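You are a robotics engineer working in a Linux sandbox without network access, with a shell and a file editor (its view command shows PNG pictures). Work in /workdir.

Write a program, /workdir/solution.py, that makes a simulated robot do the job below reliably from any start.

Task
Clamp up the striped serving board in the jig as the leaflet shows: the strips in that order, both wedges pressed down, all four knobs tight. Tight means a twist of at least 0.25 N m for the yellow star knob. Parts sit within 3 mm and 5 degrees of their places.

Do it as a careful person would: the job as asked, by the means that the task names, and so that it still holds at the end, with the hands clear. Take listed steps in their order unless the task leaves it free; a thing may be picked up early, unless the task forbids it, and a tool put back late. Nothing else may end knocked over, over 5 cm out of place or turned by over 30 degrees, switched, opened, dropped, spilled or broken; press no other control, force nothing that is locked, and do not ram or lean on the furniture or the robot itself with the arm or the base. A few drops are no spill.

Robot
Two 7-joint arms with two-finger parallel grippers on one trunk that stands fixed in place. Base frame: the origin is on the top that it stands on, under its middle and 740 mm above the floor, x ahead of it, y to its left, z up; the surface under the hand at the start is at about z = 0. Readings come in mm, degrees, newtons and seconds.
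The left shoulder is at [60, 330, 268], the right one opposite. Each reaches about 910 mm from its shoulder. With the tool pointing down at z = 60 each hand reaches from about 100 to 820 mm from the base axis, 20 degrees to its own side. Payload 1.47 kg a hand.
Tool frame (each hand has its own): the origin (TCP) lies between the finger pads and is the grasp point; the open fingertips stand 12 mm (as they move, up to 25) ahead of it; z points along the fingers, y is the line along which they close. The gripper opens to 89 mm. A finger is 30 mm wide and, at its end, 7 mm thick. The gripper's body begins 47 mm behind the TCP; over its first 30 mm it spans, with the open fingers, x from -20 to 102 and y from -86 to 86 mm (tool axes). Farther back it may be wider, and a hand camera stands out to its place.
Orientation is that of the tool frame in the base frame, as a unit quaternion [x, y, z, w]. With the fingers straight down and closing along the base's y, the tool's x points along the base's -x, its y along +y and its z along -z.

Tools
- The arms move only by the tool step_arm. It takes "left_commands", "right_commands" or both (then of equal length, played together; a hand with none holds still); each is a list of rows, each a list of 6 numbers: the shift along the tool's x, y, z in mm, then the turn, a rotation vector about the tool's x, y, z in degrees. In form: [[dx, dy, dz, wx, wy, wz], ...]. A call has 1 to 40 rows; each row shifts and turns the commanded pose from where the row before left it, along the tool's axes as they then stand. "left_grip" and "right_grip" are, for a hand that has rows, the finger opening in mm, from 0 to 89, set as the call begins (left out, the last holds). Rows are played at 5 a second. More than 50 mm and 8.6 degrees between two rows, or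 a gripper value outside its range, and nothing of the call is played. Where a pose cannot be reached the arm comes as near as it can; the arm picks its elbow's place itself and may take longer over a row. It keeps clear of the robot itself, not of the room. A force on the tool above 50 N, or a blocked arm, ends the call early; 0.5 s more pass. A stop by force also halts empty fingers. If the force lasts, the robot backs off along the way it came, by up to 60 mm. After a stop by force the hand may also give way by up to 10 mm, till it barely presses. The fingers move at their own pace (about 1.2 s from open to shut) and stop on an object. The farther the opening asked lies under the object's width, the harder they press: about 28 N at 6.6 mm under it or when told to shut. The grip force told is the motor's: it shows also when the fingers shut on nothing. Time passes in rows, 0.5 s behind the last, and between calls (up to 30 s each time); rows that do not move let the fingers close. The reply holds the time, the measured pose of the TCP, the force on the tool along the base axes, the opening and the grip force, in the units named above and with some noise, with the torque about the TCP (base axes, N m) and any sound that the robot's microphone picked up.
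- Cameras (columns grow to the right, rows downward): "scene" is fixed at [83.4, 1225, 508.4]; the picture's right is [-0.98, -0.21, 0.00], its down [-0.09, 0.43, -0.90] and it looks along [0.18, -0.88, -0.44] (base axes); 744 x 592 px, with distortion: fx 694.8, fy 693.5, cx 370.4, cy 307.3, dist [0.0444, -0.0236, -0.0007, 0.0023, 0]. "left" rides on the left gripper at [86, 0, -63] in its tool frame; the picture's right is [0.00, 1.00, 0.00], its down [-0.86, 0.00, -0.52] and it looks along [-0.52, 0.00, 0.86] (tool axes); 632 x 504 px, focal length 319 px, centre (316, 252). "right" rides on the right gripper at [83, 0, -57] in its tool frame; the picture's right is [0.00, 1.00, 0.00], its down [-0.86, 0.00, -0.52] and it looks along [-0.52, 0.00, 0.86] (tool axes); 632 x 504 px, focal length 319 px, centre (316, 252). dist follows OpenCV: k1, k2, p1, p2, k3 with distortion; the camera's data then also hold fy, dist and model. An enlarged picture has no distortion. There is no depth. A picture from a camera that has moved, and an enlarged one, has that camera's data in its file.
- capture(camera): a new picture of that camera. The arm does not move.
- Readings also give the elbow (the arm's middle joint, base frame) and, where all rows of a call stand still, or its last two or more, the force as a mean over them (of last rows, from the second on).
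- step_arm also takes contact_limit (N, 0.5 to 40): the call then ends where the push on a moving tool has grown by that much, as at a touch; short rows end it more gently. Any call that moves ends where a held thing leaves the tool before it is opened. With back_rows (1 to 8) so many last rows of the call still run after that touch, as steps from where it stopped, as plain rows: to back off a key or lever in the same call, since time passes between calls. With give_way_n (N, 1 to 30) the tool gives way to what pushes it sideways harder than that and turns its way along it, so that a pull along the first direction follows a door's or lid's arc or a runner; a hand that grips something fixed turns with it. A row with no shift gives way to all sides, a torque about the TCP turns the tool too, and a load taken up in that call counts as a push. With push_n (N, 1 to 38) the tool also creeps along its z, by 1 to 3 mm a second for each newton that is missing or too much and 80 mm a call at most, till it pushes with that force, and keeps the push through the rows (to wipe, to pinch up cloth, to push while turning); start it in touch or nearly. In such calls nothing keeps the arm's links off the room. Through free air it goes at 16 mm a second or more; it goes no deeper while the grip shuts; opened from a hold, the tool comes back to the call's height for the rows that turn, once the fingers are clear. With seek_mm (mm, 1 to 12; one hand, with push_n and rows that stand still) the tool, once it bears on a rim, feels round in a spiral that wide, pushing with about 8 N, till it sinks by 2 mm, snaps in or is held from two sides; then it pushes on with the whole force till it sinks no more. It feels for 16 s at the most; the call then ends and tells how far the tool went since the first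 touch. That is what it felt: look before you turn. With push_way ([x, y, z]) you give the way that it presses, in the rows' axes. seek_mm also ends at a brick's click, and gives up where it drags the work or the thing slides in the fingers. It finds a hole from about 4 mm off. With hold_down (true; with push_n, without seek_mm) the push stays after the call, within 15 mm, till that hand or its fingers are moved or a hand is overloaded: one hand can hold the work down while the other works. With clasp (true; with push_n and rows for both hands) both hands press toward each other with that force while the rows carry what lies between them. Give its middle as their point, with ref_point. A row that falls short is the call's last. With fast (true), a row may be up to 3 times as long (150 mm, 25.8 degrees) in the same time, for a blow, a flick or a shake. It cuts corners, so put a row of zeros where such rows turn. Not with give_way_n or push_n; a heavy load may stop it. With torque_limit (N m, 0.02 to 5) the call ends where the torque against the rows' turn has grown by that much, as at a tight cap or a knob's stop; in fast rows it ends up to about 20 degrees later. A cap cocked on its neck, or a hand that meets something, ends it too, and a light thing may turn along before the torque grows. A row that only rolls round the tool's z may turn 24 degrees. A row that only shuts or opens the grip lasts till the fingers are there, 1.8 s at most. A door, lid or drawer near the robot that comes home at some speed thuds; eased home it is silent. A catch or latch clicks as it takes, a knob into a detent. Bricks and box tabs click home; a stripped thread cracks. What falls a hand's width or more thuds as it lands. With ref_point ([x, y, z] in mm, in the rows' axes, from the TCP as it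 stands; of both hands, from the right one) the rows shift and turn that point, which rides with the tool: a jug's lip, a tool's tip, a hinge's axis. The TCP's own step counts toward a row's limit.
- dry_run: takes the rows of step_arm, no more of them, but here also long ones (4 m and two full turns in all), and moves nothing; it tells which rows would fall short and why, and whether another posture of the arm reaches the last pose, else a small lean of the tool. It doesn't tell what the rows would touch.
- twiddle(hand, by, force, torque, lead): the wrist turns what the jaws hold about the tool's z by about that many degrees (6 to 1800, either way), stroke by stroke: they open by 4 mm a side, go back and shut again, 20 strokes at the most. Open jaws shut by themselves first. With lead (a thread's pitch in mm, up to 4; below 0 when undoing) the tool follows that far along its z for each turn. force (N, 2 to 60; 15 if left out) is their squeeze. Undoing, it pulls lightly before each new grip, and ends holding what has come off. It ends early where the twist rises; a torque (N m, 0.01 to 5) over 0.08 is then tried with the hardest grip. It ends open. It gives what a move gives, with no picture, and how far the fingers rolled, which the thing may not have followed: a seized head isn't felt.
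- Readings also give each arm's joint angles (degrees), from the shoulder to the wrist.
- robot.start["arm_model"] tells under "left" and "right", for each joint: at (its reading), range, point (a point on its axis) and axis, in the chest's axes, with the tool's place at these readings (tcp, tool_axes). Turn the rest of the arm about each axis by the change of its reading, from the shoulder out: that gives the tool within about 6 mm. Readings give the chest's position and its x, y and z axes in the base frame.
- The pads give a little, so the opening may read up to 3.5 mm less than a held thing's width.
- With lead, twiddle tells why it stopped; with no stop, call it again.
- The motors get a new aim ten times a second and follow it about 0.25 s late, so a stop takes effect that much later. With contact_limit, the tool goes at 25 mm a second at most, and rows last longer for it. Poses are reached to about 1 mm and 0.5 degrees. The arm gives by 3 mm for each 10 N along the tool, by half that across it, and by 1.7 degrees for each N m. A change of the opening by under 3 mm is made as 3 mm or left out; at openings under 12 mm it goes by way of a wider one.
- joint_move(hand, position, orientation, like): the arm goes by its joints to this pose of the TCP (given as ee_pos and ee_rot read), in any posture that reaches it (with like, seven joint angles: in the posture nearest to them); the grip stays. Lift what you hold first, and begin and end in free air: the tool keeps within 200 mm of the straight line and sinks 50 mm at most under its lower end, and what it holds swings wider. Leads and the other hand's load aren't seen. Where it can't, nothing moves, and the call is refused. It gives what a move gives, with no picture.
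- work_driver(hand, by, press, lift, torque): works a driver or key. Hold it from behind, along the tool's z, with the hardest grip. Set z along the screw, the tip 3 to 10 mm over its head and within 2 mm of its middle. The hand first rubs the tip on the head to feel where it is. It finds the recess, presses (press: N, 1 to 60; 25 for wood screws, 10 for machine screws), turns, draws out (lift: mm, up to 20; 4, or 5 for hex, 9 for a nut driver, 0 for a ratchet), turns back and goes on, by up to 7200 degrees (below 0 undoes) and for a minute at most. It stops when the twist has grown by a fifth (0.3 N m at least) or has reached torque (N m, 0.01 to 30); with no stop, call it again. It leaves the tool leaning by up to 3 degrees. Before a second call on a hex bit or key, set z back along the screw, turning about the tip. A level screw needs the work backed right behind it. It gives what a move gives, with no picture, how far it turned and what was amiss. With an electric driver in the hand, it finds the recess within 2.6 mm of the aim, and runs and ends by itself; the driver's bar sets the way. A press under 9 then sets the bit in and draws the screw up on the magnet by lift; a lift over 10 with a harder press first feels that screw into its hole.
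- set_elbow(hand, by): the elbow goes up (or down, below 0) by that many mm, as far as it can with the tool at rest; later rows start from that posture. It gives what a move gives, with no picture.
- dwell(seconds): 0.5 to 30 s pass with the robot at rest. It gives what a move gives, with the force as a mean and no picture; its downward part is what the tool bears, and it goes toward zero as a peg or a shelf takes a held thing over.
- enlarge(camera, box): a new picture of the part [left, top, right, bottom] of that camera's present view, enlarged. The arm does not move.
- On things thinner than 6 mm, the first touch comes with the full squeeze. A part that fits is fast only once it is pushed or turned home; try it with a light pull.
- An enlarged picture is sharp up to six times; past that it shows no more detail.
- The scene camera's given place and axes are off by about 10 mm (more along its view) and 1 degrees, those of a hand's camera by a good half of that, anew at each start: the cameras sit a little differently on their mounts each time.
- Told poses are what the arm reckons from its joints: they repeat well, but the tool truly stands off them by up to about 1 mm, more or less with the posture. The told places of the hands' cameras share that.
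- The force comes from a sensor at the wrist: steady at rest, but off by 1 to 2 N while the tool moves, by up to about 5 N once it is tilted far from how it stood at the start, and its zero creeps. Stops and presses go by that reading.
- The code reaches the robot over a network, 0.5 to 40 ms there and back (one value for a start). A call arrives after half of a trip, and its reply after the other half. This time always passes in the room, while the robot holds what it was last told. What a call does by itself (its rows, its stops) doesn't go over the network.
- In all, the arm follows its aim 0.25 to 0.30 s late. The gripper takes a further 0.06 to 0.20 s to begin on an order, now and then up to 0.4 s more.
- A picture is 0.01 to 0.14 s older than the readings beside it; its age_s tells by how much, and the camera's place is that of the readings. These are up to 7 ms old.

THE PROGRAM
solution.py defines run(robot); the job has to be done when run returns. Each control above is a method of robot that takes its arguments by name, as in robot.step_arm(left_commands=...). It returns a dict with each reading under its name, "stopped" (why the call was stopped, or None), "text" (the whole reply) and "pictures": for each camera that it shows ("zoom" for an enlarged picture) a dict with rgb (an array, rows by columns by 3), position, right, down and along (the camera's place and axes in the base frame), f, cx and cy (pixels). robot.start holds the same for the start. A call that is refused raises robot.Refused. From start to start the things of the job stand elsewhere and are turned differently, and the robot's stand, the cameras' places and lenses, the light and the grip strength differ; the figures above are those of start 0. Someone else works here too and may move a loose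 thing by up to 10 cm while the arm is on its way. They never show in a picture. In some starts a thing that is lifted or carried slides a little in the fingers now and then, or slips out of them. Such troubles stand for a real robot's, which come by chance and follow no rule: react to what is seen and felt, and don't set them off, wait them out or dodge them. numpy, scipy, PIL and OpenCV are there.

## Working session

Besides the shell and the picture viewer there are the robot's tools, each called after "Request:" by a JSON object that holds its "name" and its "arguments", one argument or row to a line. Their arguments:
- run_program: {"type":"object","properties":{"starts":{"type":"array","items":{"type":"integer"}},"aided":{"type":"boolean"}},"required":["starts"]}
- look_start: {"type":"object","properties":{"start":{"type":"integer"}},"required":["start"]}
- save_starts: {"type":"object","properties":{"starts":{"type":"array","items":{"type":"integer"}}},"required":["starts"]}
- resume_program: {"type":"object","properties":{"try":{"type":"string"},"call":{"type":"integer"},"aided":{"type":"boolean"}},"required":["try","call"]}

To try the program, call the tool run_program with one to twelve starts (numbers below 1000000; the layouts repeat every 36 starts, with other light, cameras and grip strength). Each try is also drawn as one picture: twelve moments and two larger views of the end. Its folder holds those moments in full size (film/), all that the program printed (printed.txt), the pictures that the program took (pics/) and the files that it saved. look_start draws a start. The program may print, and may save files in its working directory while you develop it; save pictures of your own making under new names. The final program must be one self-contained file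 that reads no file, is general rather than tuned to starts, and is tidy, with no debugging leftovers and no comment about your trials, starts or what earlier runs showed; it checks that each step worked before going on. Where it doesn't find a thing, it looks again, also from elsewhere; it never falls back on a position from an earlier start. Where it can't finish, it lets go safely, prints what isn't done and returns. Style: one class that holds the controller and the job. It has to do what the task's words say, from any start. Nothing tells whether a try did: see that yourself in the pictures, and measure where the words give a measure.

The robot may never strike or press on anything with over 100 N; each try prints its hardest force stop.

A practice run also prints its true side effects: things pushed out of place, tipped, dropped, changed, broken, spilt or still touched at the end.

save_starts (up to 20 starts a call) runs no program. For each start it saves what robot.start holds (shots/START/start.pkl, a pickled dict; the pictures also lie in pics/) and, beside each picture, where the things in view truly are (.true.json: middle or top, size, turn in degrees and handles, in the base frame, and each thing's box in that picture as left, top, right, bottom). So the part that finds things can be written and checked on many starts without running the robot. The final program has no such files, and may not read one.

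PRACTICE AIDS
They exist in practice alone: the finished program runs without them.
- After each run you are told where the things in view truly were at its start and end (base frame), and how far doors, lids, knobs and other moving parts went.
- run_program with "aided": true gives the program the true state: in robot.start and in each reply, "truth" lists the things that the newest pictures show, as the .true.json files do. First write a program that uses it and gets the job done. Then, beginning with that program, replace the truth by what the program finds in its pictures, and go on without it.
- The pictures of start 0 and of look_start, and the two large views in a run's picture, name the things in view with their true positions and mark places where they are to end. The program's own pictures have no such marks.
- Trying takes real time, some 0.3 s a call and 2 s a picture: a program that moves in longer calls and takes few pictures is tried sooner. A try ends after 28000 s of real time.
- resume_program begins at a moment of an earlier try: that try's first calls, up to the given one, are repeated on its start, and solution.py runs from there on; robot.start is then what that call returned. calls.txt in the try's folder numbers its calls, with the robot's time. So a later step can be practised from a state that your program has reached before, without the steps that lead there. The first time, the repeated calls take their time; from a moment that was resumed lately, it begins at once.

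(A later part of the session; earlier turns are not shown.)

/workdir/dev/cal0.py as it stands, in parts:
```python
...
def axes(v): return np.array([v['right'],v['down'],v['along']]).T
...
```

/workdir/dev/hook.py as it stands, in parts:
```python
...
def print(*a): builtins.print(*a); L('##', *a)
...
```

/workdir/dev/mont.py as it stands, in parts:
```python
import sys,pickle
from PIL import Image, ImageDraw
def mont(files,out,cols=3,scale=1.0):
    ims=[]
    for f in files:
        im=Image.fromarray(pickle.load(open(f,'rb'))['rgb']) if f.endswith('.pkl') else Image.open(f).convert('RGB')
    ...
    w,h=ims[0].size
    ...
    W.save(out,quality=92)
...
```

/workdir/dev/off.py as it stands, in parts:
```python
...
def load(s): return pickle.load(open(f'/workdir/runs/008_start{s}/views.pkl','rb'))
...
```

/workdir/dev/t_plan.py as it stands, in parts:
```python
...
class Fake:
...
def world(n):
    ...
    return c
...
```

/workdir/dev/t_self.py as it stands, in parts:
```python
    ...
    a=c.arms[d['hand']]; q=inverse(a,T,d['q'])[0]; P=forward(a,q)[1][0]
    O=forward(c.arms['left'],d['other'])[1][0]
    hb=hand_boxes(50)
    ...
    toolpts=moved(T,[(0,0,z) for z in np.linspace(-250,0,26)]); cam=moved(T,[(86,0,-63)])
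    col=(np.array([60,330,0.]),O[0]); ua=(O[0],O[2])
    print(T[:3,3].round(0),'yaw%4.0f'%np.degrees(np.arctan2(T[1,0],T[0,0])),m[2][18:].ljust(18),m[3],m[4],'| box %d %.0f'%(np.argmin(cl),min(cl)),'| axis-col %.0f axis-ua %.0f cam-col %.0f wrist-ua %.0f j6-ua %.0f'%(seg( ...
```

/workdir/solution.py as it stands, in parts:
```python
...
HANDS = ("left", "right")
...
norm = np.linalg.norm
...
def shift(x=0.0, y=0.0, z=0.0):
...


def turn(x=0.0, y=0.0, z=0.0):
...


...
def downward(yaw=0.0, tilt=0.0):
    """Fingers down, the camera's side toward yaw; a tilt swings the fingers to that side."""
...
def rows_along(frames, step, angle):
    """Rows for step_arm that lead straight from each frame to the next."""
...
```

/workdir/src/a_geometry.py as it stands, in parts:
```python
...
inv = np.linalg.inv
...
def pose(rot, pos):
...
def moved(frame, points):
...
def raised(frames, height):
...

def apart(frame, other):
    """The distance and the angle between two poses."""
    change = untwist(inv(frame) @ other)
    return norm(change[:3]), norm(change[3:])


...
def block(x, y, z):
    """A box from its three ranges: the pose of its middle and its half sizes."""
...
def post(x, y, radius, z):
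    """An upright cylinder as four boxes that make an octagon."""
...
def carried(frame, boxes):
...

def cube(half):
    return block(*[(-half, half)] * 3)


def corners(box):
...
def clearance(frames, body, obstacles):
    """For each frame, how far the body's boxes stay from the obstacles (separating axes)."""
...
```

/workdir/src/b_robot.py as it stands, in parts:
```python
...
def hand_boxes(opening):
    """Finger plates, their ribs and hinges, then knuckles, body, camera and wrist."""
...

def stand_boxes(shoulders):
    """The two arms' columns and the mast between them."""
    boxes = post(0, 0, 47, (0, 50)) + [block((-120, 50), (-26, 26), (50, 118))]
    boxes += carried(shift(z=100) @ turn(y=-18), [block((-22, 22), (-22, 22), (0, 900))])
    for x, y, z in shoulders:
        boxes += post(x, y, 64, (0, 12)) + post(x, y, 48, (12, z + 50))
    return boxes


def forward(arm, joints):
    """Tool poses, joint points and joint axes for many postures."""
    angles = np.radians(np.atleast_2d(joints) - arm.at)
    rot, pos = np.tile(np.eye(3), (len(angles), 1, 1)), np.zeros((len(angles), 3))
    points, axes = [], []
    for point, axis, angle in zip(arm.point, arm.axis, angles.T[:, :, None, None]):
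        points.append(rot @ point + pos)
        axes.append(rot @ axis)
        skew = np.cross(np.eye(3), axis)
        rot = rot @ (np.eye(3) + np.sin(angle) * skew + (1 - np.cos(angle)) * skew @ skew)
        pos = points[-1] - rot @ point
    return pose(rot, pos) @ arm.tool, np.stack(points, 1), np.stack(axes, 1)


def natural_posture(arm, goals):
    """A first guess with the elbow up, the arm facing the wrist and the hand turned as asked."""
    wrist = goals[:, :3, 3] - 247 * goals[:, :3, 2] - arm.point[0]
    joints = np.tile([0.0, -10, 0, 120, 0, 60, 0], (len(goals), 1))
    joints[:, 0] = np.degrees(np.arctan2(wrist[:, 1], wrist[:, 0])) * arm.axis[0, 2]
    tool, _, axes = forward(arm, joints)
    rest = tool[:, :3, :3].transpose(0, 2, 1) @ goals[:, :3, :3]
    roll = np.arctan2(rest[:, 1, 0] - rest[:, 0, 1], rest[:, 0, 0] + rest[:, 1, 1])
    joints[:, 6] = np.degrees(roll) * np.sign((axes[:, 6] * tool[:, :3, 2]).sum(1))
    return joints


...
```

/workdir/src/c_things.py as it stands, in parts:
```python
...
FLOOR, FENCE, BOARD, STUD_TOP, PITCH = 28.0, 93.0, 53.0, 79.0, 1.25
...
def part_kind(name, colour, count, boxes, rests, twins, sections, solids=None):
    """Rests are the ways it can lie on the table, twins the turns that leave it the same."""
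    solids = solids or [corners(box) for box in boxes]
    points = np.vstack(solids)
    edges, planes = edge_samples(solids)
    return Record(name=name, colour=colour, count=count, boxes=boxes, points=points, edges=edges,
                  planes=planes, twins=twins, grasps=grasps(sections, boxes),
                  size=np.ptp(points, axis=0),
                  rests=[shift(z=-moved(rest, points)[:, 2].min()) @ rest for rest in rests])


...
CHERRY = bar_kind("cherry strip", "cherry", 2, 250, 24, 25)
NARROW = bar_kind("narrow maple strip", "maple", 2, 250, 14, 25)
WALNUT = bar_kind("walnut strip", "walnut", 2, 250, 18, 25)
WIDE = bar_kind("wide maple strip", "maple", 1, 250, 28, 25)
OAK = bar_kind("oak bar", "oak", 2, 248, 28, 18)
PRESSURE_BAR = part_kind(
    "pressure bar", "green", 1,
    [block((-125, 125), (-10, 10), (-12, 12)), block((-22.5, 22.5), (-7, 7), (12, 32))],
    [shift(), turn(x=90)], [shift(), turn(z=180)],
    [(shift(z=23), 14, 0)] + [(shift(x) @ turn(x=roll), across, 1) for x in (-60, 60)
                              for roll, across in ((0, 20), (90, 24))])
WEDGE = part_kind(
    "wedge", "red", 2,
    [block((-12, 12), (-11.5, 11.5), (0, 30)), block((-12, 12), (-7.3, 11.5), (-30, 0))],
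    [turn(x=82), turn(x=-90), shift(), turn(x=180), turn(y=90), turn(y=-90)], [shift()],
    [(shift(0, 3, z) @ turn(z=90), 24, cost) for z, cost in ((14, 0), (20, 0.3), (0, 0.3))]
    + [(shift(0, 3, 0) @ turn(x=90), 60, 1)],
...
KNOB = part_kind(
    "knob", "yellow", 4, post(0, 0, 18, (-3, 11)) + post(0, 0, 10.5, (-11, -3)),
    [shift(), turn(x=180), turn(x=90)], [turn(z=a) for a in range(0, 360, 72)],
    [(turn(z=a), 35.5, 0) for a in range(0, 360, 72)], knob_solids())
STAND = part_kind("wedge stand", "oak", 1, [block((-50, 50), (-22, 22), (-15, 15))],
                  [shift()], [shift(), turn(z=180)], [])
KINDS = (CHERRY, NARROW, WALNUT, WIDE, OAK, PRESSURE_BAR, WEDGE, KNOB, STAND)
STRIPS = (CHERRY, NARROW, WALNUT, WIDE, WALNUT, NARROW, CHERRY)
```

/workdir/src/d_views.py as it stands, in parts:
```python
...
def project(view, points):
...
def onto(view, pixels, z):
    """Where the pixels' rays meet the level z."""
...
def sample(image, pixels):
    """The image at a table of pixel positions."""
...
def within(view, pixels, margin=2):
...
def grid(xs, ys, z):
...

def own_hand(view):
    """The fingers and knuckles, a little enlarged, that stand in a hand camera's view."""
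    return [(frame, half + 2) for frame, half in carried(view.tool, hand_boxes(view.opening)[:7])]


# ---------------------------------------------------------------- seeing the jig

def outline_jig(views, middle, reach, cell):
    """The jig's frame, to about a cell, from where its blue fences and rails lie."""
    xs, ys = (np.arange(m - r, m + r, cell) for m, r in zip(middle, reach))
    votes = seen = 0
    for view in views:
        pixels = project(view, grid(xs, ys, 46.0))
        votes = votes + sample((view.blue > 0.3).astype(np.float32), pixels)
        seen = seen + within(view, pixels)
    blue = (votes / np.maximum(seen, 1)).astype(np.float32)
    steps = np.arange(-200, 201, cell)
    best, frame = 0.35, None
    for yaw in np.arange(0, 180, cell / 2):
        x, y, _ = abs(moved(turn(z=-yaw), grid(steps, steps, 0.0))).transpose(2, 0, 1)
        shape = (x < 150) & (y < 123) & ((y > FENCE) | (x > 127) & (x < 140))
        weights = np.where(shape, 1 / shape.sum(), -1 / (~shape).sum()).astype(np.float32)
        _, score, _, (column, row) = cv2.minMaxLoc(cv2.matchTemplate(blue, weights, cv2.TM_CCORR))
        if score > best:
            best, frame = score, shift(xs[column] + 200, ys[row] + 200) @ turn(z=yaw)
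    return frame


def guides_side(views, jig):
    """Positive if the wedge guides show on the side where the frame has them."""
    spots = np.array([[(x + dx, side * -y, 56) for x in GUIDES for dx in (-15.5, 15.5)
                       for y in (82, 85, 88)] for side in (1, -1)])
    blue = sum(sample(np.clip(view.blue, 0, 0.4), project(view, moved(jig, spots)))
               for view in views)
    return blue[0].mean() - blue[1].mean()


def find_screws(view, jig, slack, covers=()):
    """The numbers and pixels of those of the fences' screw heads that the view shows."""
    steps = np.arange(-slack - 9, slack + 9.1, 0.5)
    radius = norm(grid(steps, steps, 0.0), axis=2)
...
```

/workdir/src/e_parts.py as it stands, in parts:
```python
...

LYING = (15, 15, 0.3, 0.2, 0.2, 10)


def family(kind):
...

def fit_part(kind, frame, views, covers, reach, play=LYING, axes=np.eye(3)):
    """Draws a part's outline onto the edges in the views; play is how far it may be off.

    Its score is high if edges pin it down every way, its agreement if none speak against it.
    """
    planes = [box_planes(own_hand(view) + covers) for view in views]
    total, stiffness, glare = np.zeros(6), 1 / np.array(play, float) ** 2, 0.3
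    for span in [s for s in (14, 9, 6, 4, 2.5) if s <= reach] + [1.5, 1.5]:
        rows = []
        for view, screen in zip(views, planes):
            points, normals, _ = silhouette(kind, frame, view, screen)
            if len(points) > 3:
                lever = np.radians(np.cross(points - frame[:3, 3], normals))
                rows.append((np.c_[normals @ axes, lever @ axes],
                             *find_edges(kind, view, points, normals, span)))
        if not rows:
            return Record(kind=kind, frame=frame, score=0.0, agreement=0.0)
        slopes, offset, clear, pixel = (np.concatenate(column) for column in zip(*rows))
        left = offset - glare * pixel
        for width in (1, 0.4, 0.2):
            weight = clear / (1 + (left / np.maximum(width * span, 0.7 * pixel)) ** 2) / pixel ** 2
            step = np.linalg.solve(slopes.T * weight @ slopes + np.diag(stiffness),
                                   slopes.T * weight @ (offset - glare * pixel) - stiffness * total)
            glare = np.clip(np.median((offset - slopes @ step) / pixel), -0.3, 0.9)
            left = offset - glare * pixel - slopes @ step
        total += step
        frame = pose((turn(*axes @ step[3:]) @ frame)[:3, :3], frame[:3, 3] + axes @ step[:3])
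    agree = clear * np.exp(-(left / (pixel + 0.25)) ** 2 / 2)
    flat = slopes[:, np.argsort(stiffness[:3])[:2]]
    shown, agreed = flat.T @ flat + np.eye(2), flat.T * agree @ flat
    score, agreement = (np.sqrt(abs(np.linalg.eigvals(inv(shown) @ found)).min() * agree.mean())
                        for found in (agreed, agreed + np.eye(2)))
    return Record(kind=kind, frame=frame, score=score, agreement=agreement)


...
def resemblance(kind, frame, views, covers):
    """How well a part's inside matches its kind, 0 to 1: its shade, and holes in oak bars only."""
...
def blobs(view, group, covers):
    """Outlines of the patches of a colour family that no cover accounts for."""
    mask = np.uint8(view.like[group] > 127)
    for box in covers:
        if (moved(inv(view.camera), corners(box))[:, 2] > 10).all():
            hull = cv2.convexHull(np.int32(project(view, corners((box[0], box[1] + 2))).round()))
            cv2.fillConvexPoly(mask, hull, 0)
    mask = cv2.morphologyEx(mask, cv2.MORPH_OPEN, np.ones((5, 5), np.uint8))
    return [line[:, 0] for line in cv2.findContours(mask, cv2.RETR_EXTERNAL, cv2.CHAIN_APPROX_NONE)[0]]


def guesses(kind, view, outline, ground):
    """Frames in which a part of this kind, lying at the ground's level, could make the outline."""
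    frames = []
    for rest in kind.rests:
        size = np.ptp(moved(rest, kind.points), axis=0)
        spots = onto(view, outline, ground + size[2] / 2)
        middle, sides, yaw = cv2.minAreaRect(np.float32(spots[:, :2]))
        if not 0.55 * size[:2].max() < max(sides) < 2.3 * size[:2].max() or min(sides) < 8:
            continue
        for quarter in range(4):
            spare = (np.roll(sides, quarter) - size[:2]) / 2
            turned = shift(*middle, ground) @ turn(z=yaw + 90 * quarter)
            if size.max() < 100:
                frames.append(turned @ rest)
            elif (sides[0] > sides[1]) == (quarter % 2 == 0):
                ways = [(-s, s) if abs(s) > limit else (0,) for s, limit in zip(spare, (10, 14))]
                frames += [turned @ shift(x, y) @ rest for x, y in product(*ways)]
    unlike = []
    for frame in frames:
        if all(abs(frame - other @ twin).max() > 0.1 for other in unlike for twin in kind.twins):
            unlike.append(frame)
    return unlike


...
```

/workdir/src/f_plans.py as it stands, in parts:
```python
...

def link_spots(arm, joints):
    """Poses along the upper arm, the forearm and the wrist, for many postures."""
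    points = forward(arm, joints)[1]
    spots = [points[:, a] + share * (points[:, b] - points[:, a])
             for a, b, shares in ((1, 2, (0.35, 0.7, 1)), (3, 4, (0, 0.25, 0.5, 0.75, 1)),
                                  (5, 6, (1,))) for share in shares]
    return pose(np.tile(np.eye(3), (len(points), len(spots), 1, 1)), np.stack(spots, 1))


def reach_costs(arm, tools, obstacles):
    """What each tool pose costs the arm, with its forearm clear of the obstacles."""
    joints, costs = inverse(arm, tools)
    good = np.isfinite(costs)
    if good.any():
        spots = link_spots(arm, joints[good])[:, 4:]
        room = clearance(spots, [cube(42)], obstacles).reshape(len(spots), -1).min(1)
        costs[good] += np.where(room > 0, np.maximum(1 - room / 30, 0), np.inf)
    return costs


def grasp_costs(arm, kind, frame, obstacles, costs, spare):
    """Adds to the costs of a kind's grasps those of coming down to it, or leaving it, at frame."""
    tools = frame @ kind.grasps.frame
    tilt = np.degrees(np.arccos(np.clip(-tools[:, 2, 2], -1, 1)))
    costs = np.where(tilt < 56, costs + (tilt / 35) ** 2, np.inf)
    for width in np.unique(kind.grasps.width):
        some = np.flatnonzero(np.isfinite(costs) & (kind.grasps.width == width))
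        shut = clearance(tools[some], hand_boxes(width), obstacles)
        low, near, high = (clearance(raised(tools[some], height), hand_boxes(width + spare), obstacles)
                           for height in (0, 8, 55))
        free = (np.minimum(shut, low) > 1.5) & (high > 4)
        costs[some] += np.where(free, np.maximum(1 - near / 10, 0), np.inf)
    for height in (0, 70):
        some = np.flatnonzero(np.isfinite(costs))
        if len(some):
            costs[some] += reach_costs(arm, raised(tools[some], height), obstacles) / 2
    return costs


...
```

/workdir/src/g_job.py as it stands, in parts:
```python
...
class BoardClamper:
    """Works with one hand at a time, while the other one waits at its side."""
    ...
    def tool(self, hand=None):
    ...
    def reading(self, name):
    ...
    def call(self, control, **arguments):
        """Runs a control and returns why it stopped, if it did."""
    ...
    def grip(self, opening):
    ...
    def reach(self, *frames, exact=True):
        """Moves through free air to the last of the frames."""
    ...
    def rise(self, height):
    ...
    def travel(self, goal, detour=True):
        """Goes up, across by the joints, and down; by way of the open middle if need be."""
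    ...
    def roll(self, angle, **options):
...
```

```bash
cd /workdir; cat > dev/x_self.py <<'E'

import pickle
def run(robot):
    c = BoardClamper(robot); out = []
    for c.hand in HANDS: c.rise(max(380 - c.tool()[2, 3], 1))
    def park(hand, out_deg, r, z=420):
        s = 1 if hand == 'left' else -1
        a = np.radians(out_deg) * s
        return shift(60 + r * np.cos(a), 330 * s + r * np.sin(a), z) @ downward(out_deg * s)
    c.hand = 'right'; c.travel(park('right', 45, 330)); c.travel(park('right', 90, 450, 470)); print(c.reading('joint angles')); c.call('capture', camera='right')
    c.hand = 'left'; c.grip(50)
    for start in ((330, -60, 200), (330, -330, 200), (60, -100, 200)):
      for yaw in (0, 90):
        c.travel(shift(*start) @ downward(yaw)); T = c.tool(); q = c.reading('joint angles')
        for tgt in [(60, -330, 200)]:
            G = shift(*tgt) @ downward(yaw)
            rows = rows_along([T, G], norm((G - T)[:3, 3]) / 38.5, 8)
            r = robot.dry_run(left_commands=rows)
            out.append(dict(T=T, G=G, n=len(rows), q=q, text=r['text'], other=c.state['right_joint angles'], hand='left'))
    pickle.dump(out, open('dry.pkl', 'wb'))
    c.travel(park('left', 45, 330)); c.travel(park('left', 125, 450, 470)); c.call('capture', camera='left')
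    c.reach(c.tool() @ turn(y=50)); c.call('capture', camera='left')
    c.hand = 'right'; c.travel(park('right', 125, 450, 470)); c.call('capture', camera='right'); c.reach(c.tool() @ turn(y=50)); c.call('capture', camera='right')
    c.call('capture', camera='scene')
E
cat src/[a-f]_*.py > solution.py; sed '/^def run(robot)/,$d' src/g_job.py >> solution.py; cat dev/x_self.py >> solution.py
sed -i "s/O=forward(c.arms\['left'\],d\['other'\])/O=forward(c.arms[HANDS[d['hand']=='left']],d['other'])/; s/col=(np.array(\[60,330,0.\]),O\[0\])/col=(O[0]*(1,1,0),O[0])/" dev/t_self.py
```

```text
(no output)
```

Request:
{"name": "run_program", "arguments": {
  "starts": [15]
}}

```text
start 15: the program crashed; ended at 21 s after 15 calls; force stops 0; side effects: none; picture: runs/021_start15/film.png
truly, at the start (base frame, mm): clamping jig middle [387.0, -250.0, 40.0], turned -90.0 degrees; cherry strip middle [352.0, 55.0, 13.0], turned -3.0 degrees; narrow maple strip middle [446.0, -463.0, 13.0], turned -2.0 degrees; walnut strip middle [361.0, -60.0, 13.0], turned -6.0 degrees; wide maple strip middle [382.0, 125.0, 13.0], turned -3.0 degrees; walnut strip middle [465.0, 238.0, 13.0], turned -154.0 degrees; narrow maple strip middle [372.0, -12.0, 13.0], turned 1.0 degrees; cherry strip middle [358.0, -516.0, 13.0], turned 2.0 degrees; pressure bar middle [361.0, -570.0, 22.0], turned 1.0 degrees; wedge middle [95.0, -100.0, 7.0], turned -117.0 degrees; oak clamping bar middle [429.0, -621.0, 9.0], turned -94.0 degrees; wedge middle [466.0, -766.0, 7.0], turned -92.0 degrees; oak clamping bar middle [370.0, -675.0, 9.0], turned -90.0 degrees; yellow star knob middle [101.0, -24.0, 11.0], turned -127.0 degrees; yellow star knob middle [144.0, -517.0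, 11.0], turned 155.0 degrees; yellow star knob middle [197.0, -219.0, 11.0], turned -139.0 degrees
truly, at the end (base frame, mm): clamping jig middle [387.0, -250.0, 40.0], turned -90.0 degrees; cherry strip middle [352.0, 55.0, 13.0], turned -3.0 degrees; narrow maple strip middle [446.0, -463.0, 13.0], turned -2.0 degrees; walnut strip middle [361.0, -60.0, 13.0], turned -6.0 degrees; wide maple strip middle [382.0, 125.0, 13.0], turned -3.0 degrees; walnut strip middle [465.0, 238.0, 13.0], turned -154.0 degrees; narrow maple strip middle [372.0, -12.0, 13.0], turned 1.0 degrees; cherry strip middle [358.0, -516.0, 13.0], turned 2.0 degrees; pressure bar middle [361.0, -570.0, 22.0], turned 1.0 degrees; wedge middle [95.0, -100.0, 7.0], turned -117.0 degrees; oak clamping bar middle [429.0, -621.0, 9.0], turned -94.0 degrees; wedge middle [466.0, -766.0, 7.0], turned -92.0 degrees; oak clamping bar middle [370.0, -675.0, 9.0], turned -90.0 degrees; yellow star knob middle [101.0, -24.0, 11.0], turned -127.0 degrees; yellow star knob middle [144.0, -517.0, 11.0], turned 155.0 degrees; yellow star knob middle [197.0, -219.0, 11.0], turned -139.0 degrees
[-8.300e+01  1.500e+00 -7.200e+00  7.460e+01  3.000e-01  1.039e+02
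 -1.000e-01]
Traceback (most recent call last):
  File "solution.py", line 1528, in run
    c.travel(shift(*start) @ downward(yaw)); T = c.tool(); q = c.reading('joint angles')
    ~~~~~~~~^^^^^^^^^^^^^^^^^^^^^^^^^^^^^^^
  File "solution.py", line 871, in travel
    self.swing(ends[1])
    ~~~~~~~~~~^^^^^^^^^
  File "solution.py", line 886, in swing
    self.reach(*frames[4:-1:4], goal, exact=False)
    ~~~~~~~~~~^^^^^^^^^^^^^^^^^^^^^^^^^^^^^^^^^^^^
  File "solution.py", line 801, in reach
    raise RuntimeError("the arm fell short")
RuntimeError: the arm fell short
```

```bash
cd /workdir; tail -7 runs/021_start15/calls.txt | cut -c1-200; sed -i 's/((330, -60, 200), (330, -330, 200), (60, -100, 200))/((330, -60, 200), (360, -300, 200), (200, -100, 200))/; s/        c.travel(shift(\*start) @ downward(yaw)); T = c.tool()/        try: c.travel(shift(*start) @ downward(yaw))\n        except RuntimeError: print(start, yaw, c.state["text"][-300:])\n        T = c.tool()/' dev/x_self.py; cat src/[a-f]_*.py > solution.py; sed '/^def run(robot)/,$d' src/g_job.py >> solution.py; cat dev/x_self.py >> solution.py
```

```text
8 13.6 s dry_run
9 16.2 s joint_move
10 16.2 s dry_run
11 18.0 s joint_move
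12 20.0 s step_arm
13 20.7 s step_arm
14 21.4 s step_arm
```

Request:
{"name": "run_program", "arguments": {
  "starts": [15]
}}

```text
start 15: the program ran to its end; ended at 46 s after 35 calls; force stops 0; side effects: none; picture: runs/022_start15/film.png
truly, at the start (base frame, mm): clamping jig middle [387.0, -250.0, 40.0], turned -90.0 degrees; cherry strip middle [352.0, 55.0, 13.0], turned -3.0 degrees; narrow maple strip middle [446.0, -463.0, 13.0], turned -2.0 degrees; walnut strip middle [361.0, -60.0, 13.0], turned -6.0 degrees; wide maple strip middle [382.0, 125.0, 13.0], turned -3.0 degrees; walnut strip middle [465.0, 238.0, 13.0], turned -154.0 degrees; narrow maple strip middle [372.0, -12.0, 13.0], turned 1.0 degrees; cherry strip middle [358.0, -516.0, 13.0], turned 2.0 degrees; pressure bar middle [361.0, -570.0, 22.0], turned 1.0 degrees; wedge middle [95.0, -100.0, 7.0], turned -117.0 degrees; oak clamping bar middle [429.0, -621.0, 9.0], turned -94.0 degrees; wedge middle [466.0, -766.0, 7.0], turned -92.0 degrees; oak clamping bar middle [370.0, -675.0, 9.0], turned -90.0 degrees; yellow star knob middle [101.0, -24.0, 11.0], turned -127.0 degrees; yellow star knob middle [144.0, -517.0, 11.0], turned 155.0 degrees; yellow star knob middle [197.0, -219.0, 11.0], turned -139.0 degrees
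truly, at the end (base frame, mm): clamping jig middle [387.0, -250.0, 40.0], turned -90.0 degrees; narrow maple strip middle [446.0, -463.0, 13.0], turned -2.0 degrees; walnut strip middle [361.0, -60.0, 13.0], turned -6.0 degrees; narrow maple strip middle [372.0, -12.0, 13.0], turned 1.0 degrees; cherry strip middle [358.0, -516.0, 13.0], turned 2.0 degrees; pressure bar middle [361.0, -570.0, 22.0], turned 1.0 degrees; wedge middle [95.0, -100.0, 7.0], turned -117.0 degrees; oak clamping bar middle [429.0, -621.0, 9.0], turned -94.0 degrees; wedge middle [466.0, -766.0, 7.0], turned -92.0 degrees; oak clamping bar middle [370.0, -675.0, 9.0], turned -90.0 degrees; yellow star knob middle [101.0, -24.0, 11.0], turned -127.0 degrees; yellow star knob middle [144.0, -517.0, 11.0], turned 155.0 degrees; yellow star knob middle [197.0, -219.0, 11.0], turned -139.0 degrees
[-81.3   1.4  -9.   74.9   0.4 103.7  -0.3]
```

```bash
cd /workdir; python3 dev/t_self.py runs/022_start15/dry.pkl; ls runs/022_start15/pics/*.png; python3 dev/mont.py /tmp/a.jpg 3 0.6 $(ls runs/022_start15/pics/*.png | tail -6)
```

```text
[ 181. -209.  200.] yaw  -0  the other arm     5.0 0.0 | box 7 48 | axis-col 171 axis-ua 171 cam-col 240 wrist-ua 224 j6-ua 172
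[ 170. -220.  200.] yaw  90  the other arm     9.0 0.0 | box 7 37 | axis-col 156 axis-ua 156 cam-col 225 wrist-ua 210 j6-ua 158
[ 259. -310.  200.] yaw   0  the other arm     7.0 0.0 | box 0 60 | axis-col 200 axis-ua 201 cam-col 286 wrist-ua 202 j6-ua 201
[ 268. -309.  200.] yaw  90  the other arm     8.0 0.0 | box 0 60 | axis-col 209 axis-ua 208 cam-col 234 wrist-ua 205 j6-ua 209
[ 139. -200.  200.] yaw  -0  the other arm     7.0 0.0 | box 7 29 | axis-col 152 axis-ua 152 cam-col 210 wrist-ua 221 j6-ua 154
[ 132. -212.  200.] yaw  90  the other arm     7.0 0.0 | box 8 30 | axis-col 138 axis-ua 138 cam-col 216 wrist-ua 206 j6-ua 140
runs/022_start15/pics/000_left.png
runs/022_start15/pics/000_right.png
runs/022_start15/pics/000_scene.png
runs/022_start15/pics/008_right.png
runs/022_start15/pics/034_left.png
runs/022_start15/pics/036_left.png
runs/022_start15/pics/038_right.png
runs/022_start15/pics/041_right.png
runs/022_start15/pics/042_scene.png
```

View /tmp/a.jpg

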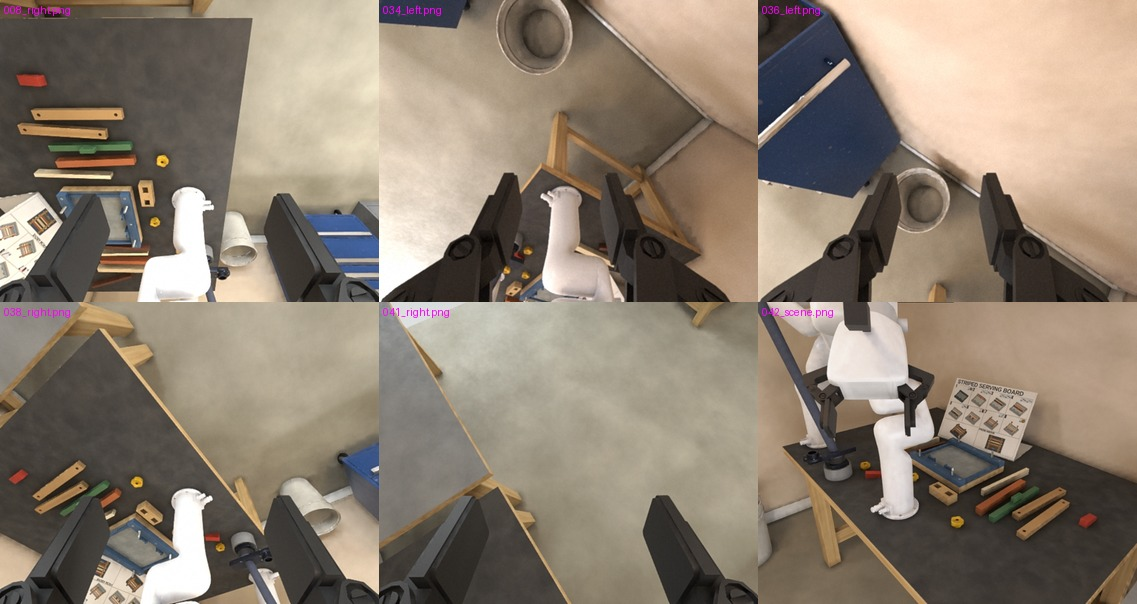

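```bash
cd /workdir; python3 - <<'E'
import json,numpy as np
def ray(f,u,v,z):
    j=json.load(open(f'runs/022_start15/pics/{f}.json')); d=np.array(j['along'])+np.array(j['right'])*(u-316)/319+np.array(j['down'])*(v-252)/319; p=np.array(j['position']); return (p+d*(z-p[2])/d[2]).round(0)
for u,v in((590,15),(708,122),(650,168)): print('floor/wall',ray('034_left',(u-379)/.6,v/.6,-740))
for u,v in((905,147),(1100,295)): print('floor/wall',ray('036_left',(u-758)/.6,v/.6,-740))
print('table corner',ray('034_left',(545-379)/.6,163/.6,0), ray('008_right',251/.6,18/.6,0))
print('cabinet',ray('036_left',(853-758)/.6,197/.6,200),ray('036_left',(853-758)/.6,197/.6,0))
E
python3 - <<'E'
exec(open('/workdir/dev/t_plan.py').read().split("if __name__")[0])
print(sorted((round(world(n).jig[1,3])) for n in range(36)))
P=np.array([(*p.frame[:2,3]-(0,c.jig[1,3]),) for n in range(36) for c in [world(n)] for p in c.loose]); print(P.min(0),P.max(0))
for n in range(0,36,3):
    s=Fake(n).start; print(n,s['left_ee_pos'],s['right_ee_pos'],np.round(s['pictures']['scene']['position']))
E
```

```text
floor/wall [-205.  919. -740.]
floor/wall [ 870.  912. -740.]
floor/wall [ 835.  395. -740.]
floor/wall [-728.  926. -740.]
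floor/wall [ 774.  858. -740.]
table corner [-100.  424.    0.] [ -79. -901.    0.]
cabinet [-369.  632.  200.] [-459.  592.    0.]
[-250, -157, -150, -75, -59, -50, -50, -50, -50, -50, -50, -47, -32, -17, -13, 2, 11, 17, 50, 50, 50, 50, 50, 141, 150, 150, 150, 150, 166, 197, 200, 217, 232, 248, 250, 297]
[  25. -538.] [598. 564.]
0 [409.0, 522.2, 302.3] [461.2, 37.2, 348.9] [  83. 1225.  508.]
3 [363.9, 525.0, 359.2] [461.7, 26.9, 281.5] [ 197. -804.  470.]
6 [461.7, 31.5, 303.1] [415.4, -467.0, 281.9] [128. 797. 553.]
9 [386.4, 65.8, 314.2] [424.0, -342.4, 254.7] [  55.   17. 1212.]
12 [354.1, 297.8, 352.4] [390.3, -29.3, 309.7] [-103.  -27. 1208.]
15 [383.9, -75.6, 353.4] [359.3, -440.7, 359.4] [ -357. -1030.   609.]
18 [461.6, 32.3, 293.5] [432.2, -412.9, 341.8] [ -689. -1089.   644.]
21 [411.3, 491.5, 263.5] [385.9, 66.1, 354.1] [ -69. 1152.  604.]
24 [457.9, 66.2, 230.3] [375.1, -270.5, 349.2] [ 122. -221. 1172.]
27 [330.3, 495.0, 358.8] [384.2, 75.0, 311.2] [  56. 1158.  566.]
30 [381.1, 93.3, 309.9] [336.4, -200.8, 350.3] [ -357. -1274.   418.]
33 [462.6, 22.8, 274.2] [449.2, -354.0, 290.2] [-93. -18. 774.]
```

```bash
cd /workdir; cp -r src dev/src_ctx4
python3 - <<'E'
import re
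def sub(f,a,b,n=1):
    s=open(f).read(); assert s.count(a)>=1,(f,a); open(f,'w').write(s.replace(a,b) if n==0 else s.replace(a,b,n))
sub('src/a_geometry.py','''def apart(frame, other):''','''def withdrawn(tools, distance):
    """Tool poses moved along their pads, as nearly upward as that can be."""
    across = tools[..., :3, 1]
    way = (0, 0, 1) - across * across[..., 2:]
    out = tools.copy()
    out[..., :3, 3] += distance * way / np.maximum(norm(way, axis=-1, keepdims=True), 1e-6)
    return out


def apart(frame, other):''')
sub('src/a_geometry.py','''def cube(half):''','''def grown(boxes, margin):
    return [(middle, half + margin) for middle, half in boxes]


def cube(half):''')
s=open('src/b_robot.py').read()
a=s.index('def stand_boxes'); b=s.index('def forward')
s=s[:a]+'''def stand_boxes(shoulders, margin):
    """The mast between the arms, and their columns with a margin."""
    boxes = post(0, 0, 47, (0, 50)) + [block((-120, 50), (-26, 26), (50, 118))]
    boxes += carried(shift(z=100) @ turn(y=-18), [block((-22, 22), (-22, 22), (0, 900))])
    for x, y, z in shoulders:
        boxes += post(x, y, 64, (0, 12)) + post(x, y, 48 + margin, (12, z + 50))
    return boxes


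'''+s[b:]
s=s.replace('''def natural_posture''','''def link_spots(arm, joints):
    """Poses along the upper arm, the forearm and the wrist, for many postures."""
    points = forward(arm, joints)[1]
    spots = [points[:, a] + share * (points[:, b] - points[:, a])
             for a, b, shares in ((1, 2, (0.35, 0.7, 1)), (3, 4, (0, 0.25, 0.5, 0.75, 1)),
                                  (5, 6, (1,))) for share in shares]
    return pose(np.tile(np.eye(3), (len(points), len(spots), 1, 1)), np.stack(spots, 1))


def arm_boxes(arm, joints, margin):
    """An arm's links and its shoulder, which bulges to one side, with a margin."""
    x, y, z = arm.point[0]
    bulge = -65 * np.sign(y) * forward(arm, joints)[2][0, 1]
    return ([(spot, cube(48 + margin)[1]) for spot in link_spots(arm, joints)[0]]
            + [box for dx, dy, _ in (0 * bulge, bulge)
               for box in post(x + dx, y + dy, 55 + margin, (z - 60 - margin, z + 160))])


def natural_posture''')
open('src/b_robot.py','w').write(s.rstrip('\n')+'\n')
s=open('src/f_plans.py').read()
a=s.index('def link_spots'); b=s.index('def reach_costs'); s=s[:a]+s[b:]
s=s.replace('''(clearance(raised(tools[some], height), hand_boxes(width + spare), obstacles)
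                           for height in (0, 8, 55))''','''(clearance(withdrawn(tools[some], height), hand_boxes(width + spare),
                                     obstacles) for height in (0, 8, 55))''').replace('reach_costs(arm, raised(tools[some], height), obstacles)','reach_costs(arm, withdrawn(tools[some], height), obstacles)')
open('src/f_plans.py','w').write(s)
sub('src/c_things.py','''[turn(x=82), turn(x=-90), shift(), turn(x=180), turn(y=90), turn(y=-90)], [shift()],''','''[turn(x=82), turn(x=-90), turn(x=180), turn(y=90), turn(y=-90), shift()], [shift()],''')
sub('src/c_things.py','''[shift(), turn(x=180), turn(x=90)], [turn(z=a)''','''[shift(), turn(x=90), turn(x=180)], [turn(z=a)''')
sub('src/c_things.py','''    """Rests are the ways it can lie on the table, twins the turns that leave it the same."""''','''    """Rests are the ways it can lie, the usual one first; twins the turns that leave it the same."""''')
sub('src/c_things.py','''                  size=np.ptp(points, axis=0),''','''                  size=np.ptp(points, axis=0), long=np.ptp(points[:, 0]) > 200,''')
sub('src/c_things.py','''KINDS = (CHERRY, NARROW, WALNUT, WIDE, OAK, PRESSURE_BAR, WEDGE, KNOB, STAND)''','''PARTS = (CHERRY, NARROW, WALNUT, WIDE, OAK, PRESSURE_BAR, WEDGE, KNOB)
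KINDS = PARTS + (STAND,)''')
open('src/c_things.py','a').write('''

def lies_as(kind, frame, rest):
    """Whether a part lies on the table in this rest."""
    return any((abs((frame @ twin - rest)[2]) < (0.1, 0.1, 0.1, 4)).all() for twin in kind.twins)
''')
# ---- pictures
s=open('src/d_views.py').read()
a=s.index('def own_hand'); b=s.index('def guides_side')
s=s[:a]+'''def own_hand(view):
    """The fingers and knuckles, a little enlarged, that stand in a hand camera's view."""
    return grown(carried(view.tool, hand_boxes(view.opening)[:7]), 2)


def paint_over(image, view, boxes, value):
    """Fills the image with a value wherever the view shows one of the boxes."""
    for box in grown(boxes, 2):
        if (moved(inv(view.camera), corners(box))[:, 2] > 10).all():
            cv2.fillConvexPoly(image, cv2.convexHull(np.int32(project(view, corners(box)).round())),
                               value)


def best_match(chart, xs, ys, reach, shape):
    """How well and where a shape best matches a chart; it gives its inside and its surround."""
    cell = xs[1] - xs[0]
    steps = np.arange(-reach, reach + 1, cell)
    matches = []
    for yaw in np.arange(0, 180, 100 * cell / reach):
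        x, y, _ = abs(moved(turn(z=-yaw), grid(steps, steps, 0.0))).transpose(2, 0, 1)
        inside, surround = shape(x, y)
        weights = np.float32(inside / inside.sum() - surround / surround.sum())
        _, score, _, (column, row) = cv2.minMaxLoc(cv2.matchTemplate(chart, weights, cv2.TM_CCORR))
        matches.append((score, shift(xs[column] + reach, ys[row] + reach) @ turn(z=yaw)))
    return max(matches, key=lambda match: match[0])


# ---------------------------------------------------------------- seeing the jig

def outline_jig(views, middle, reach, cell):
    """The jig's frame, to about a cell, from where its blue fences and rails lie."""
    def fences(x, y):
        inside = (x < 150) & (y < 123) & ((y > FENCE) | (x > 127) & (x < 140))
        return inside, ~inside

    xs, ys = (np.arange(m - r, m + r, cell) for m, r in zip(middle, reach))
    votes = seen = 0
    for view in views:
        pixels = project(view, grid(xs, ys, 46.0))
        votes = votes + sample(np.float32(view.blue > 0.3), pixels)
        seen = seen + within(view, pixels)
    score, frame = best_match(np.float32(votes / np.maximum(seen, 1)), xs, ys, 200, fences)
    return frame if score > 0.35 else None


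'''+s[b:]
open('src/d_views.py','w').write(s)
s=open('src/e_parts.py').read()
s=s.replace('''LYING = (15, 15, 0.3, 0.2, 0.2, 10)
''','''# How far a part may be off its guessed pose: shifts and turns in the base's axes.
LYING, ASLANT = (15, 15, 0.3, 0.2, 0.2, 10), (15, 15, 14, 8, 8, 10)
''')
s=s.replace("play=LYING, axes=np.eye(3)):","play=LYING):").replace("np.c_[normals @ axes, lever @ axes],\n                             *find_edges","np.c_[normals, lever], *find_edges")
s=s.replace("pose((turn(*axes @ step[3:]) @ frame)[:3, :3], frame[:3, 3] + axes @ step[:3])","pose((turn(*step[3:]) @ frame)[:3, :3], frame[:3, 3] + step[:3])")
s=s.replace("flat = slopes[:, np.argsort(stiffness[:3])[:2]]","flat = slopes[:, :2]")
a=s.index('    for box in covers:\n        if (moved(inv(view.camera)'); b=s.index('    mask = cv2.morphologyEx')
s=s[:a]+'    paint_over(mask, view, covers, 0)\n'+s[b:]
a=s.index('def guesses')
s=s[:a]+'''def distinct(kind, frames):
    kept = []
    for frame in frames:
        if all(abs(frame - other @ twin).max() > 0.1 for other in kept for twin in kind.twins):
            kept.append(frame)
    return kept


def guesses(kind, view, outline):
    """Frames in which a part of this kind, lying on the table, could make the outline."""
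    frames = []
    for rest in kind.rests:
        size = np.ptp(moved(rest, kind.points), axis=0)
        middle, sides, yaw = cv2.minAreaRect(np.float32(onto(view, outline, size[2] / 2)[:, :2]))
        if not 0.55 * size[:2].max() < max(sides) < 2.3 * size[:2].max() or min(sides) < 8:
            continue
        for quarter in range(4):
            spare = (np.roll(sides, quarter) - size[:2]) / 2
            turned = shift(*middle) @ turn(z=yaw + 90 * quarter)
            if not kind.long:
                frames.append(turned @ rest)
            elif (sides[0] > sides[1]) == (quarter % 2 == 0):
                ways = [(-s, s) if abs(s) > limit else (0,) for s, limit in zip(spare, (10, 14))]
                frames += [turned @ shift(x, y) @ rest for x, y in product(*ways)]
    return distinct(kind, frames)


def heap_guesses(kind, view, spot, reach, covers):
    """Frames near a spot, the likeliest first, for a part that may lie aslant or on other things."""
    like = view.like[family(kind)].copy()
    paint_over(like, view, covers, 100)
    found = []
    for rest, level in product(kind.rests, (0, 25, 52)):
        length, width, height = np.ptp(moved(rest, kind.points), axis=0) / 2
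        width = min(width, 14) if kind.long else width
        span = int(np.hypot(length, width)) + 20

        def footprint(x, y):
            beyond = np.maximum(x - length, y - width)
            return beyond < 0, (beyond > 5) & (beyond < 17)

        xs, ys = (np.arange(m - reach - span, m + reach + span, 3.0) for m in spot[:2])
        chart = sample(like, project(view, grid(xs, ys, level + height))) / 255
        score, frame = best_match(chart, xs, ys, span, footprint)
        turns = (product((0, 180), (0, -10, 10) if level else (0,)) if kind.long
                 else product(range(0, 360, 45), (0,)))
        found += [(score, raised(frame, level) @ turn(z=yaw) @ turn(y=pitch) @ rest)
                  for yaw, pitch in turns if score > 0.4]
    return distinct(kind, [frame for _, frame in sorted(found, key=lambda pair: -pair[0])])


def best_fit(choices, views, covers, play=LYING):
    """The best of several (kind, frame) guesses after fitting; usual rests are a little favoured."""
    fits = [fit_part(kind, frame, views, covers, 14, play) for kind, frame in choices]
    for fit in fits:
        fit.rank = fit.score
        if fit.score > 0.3:
            fit.rank += (0.25 * resemblance(fit.kind, fit.frame, views, covers)
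                         + 0.1 * lies_as(fit.kind, fit.frame, fit.kind.rests[0]))
    return max(fits, key=lambda fit: fit.rank, default=Record(score=0.0))
'''
open('src/e_parts.py','w').write(s)
E
```

```text
(no output)
```

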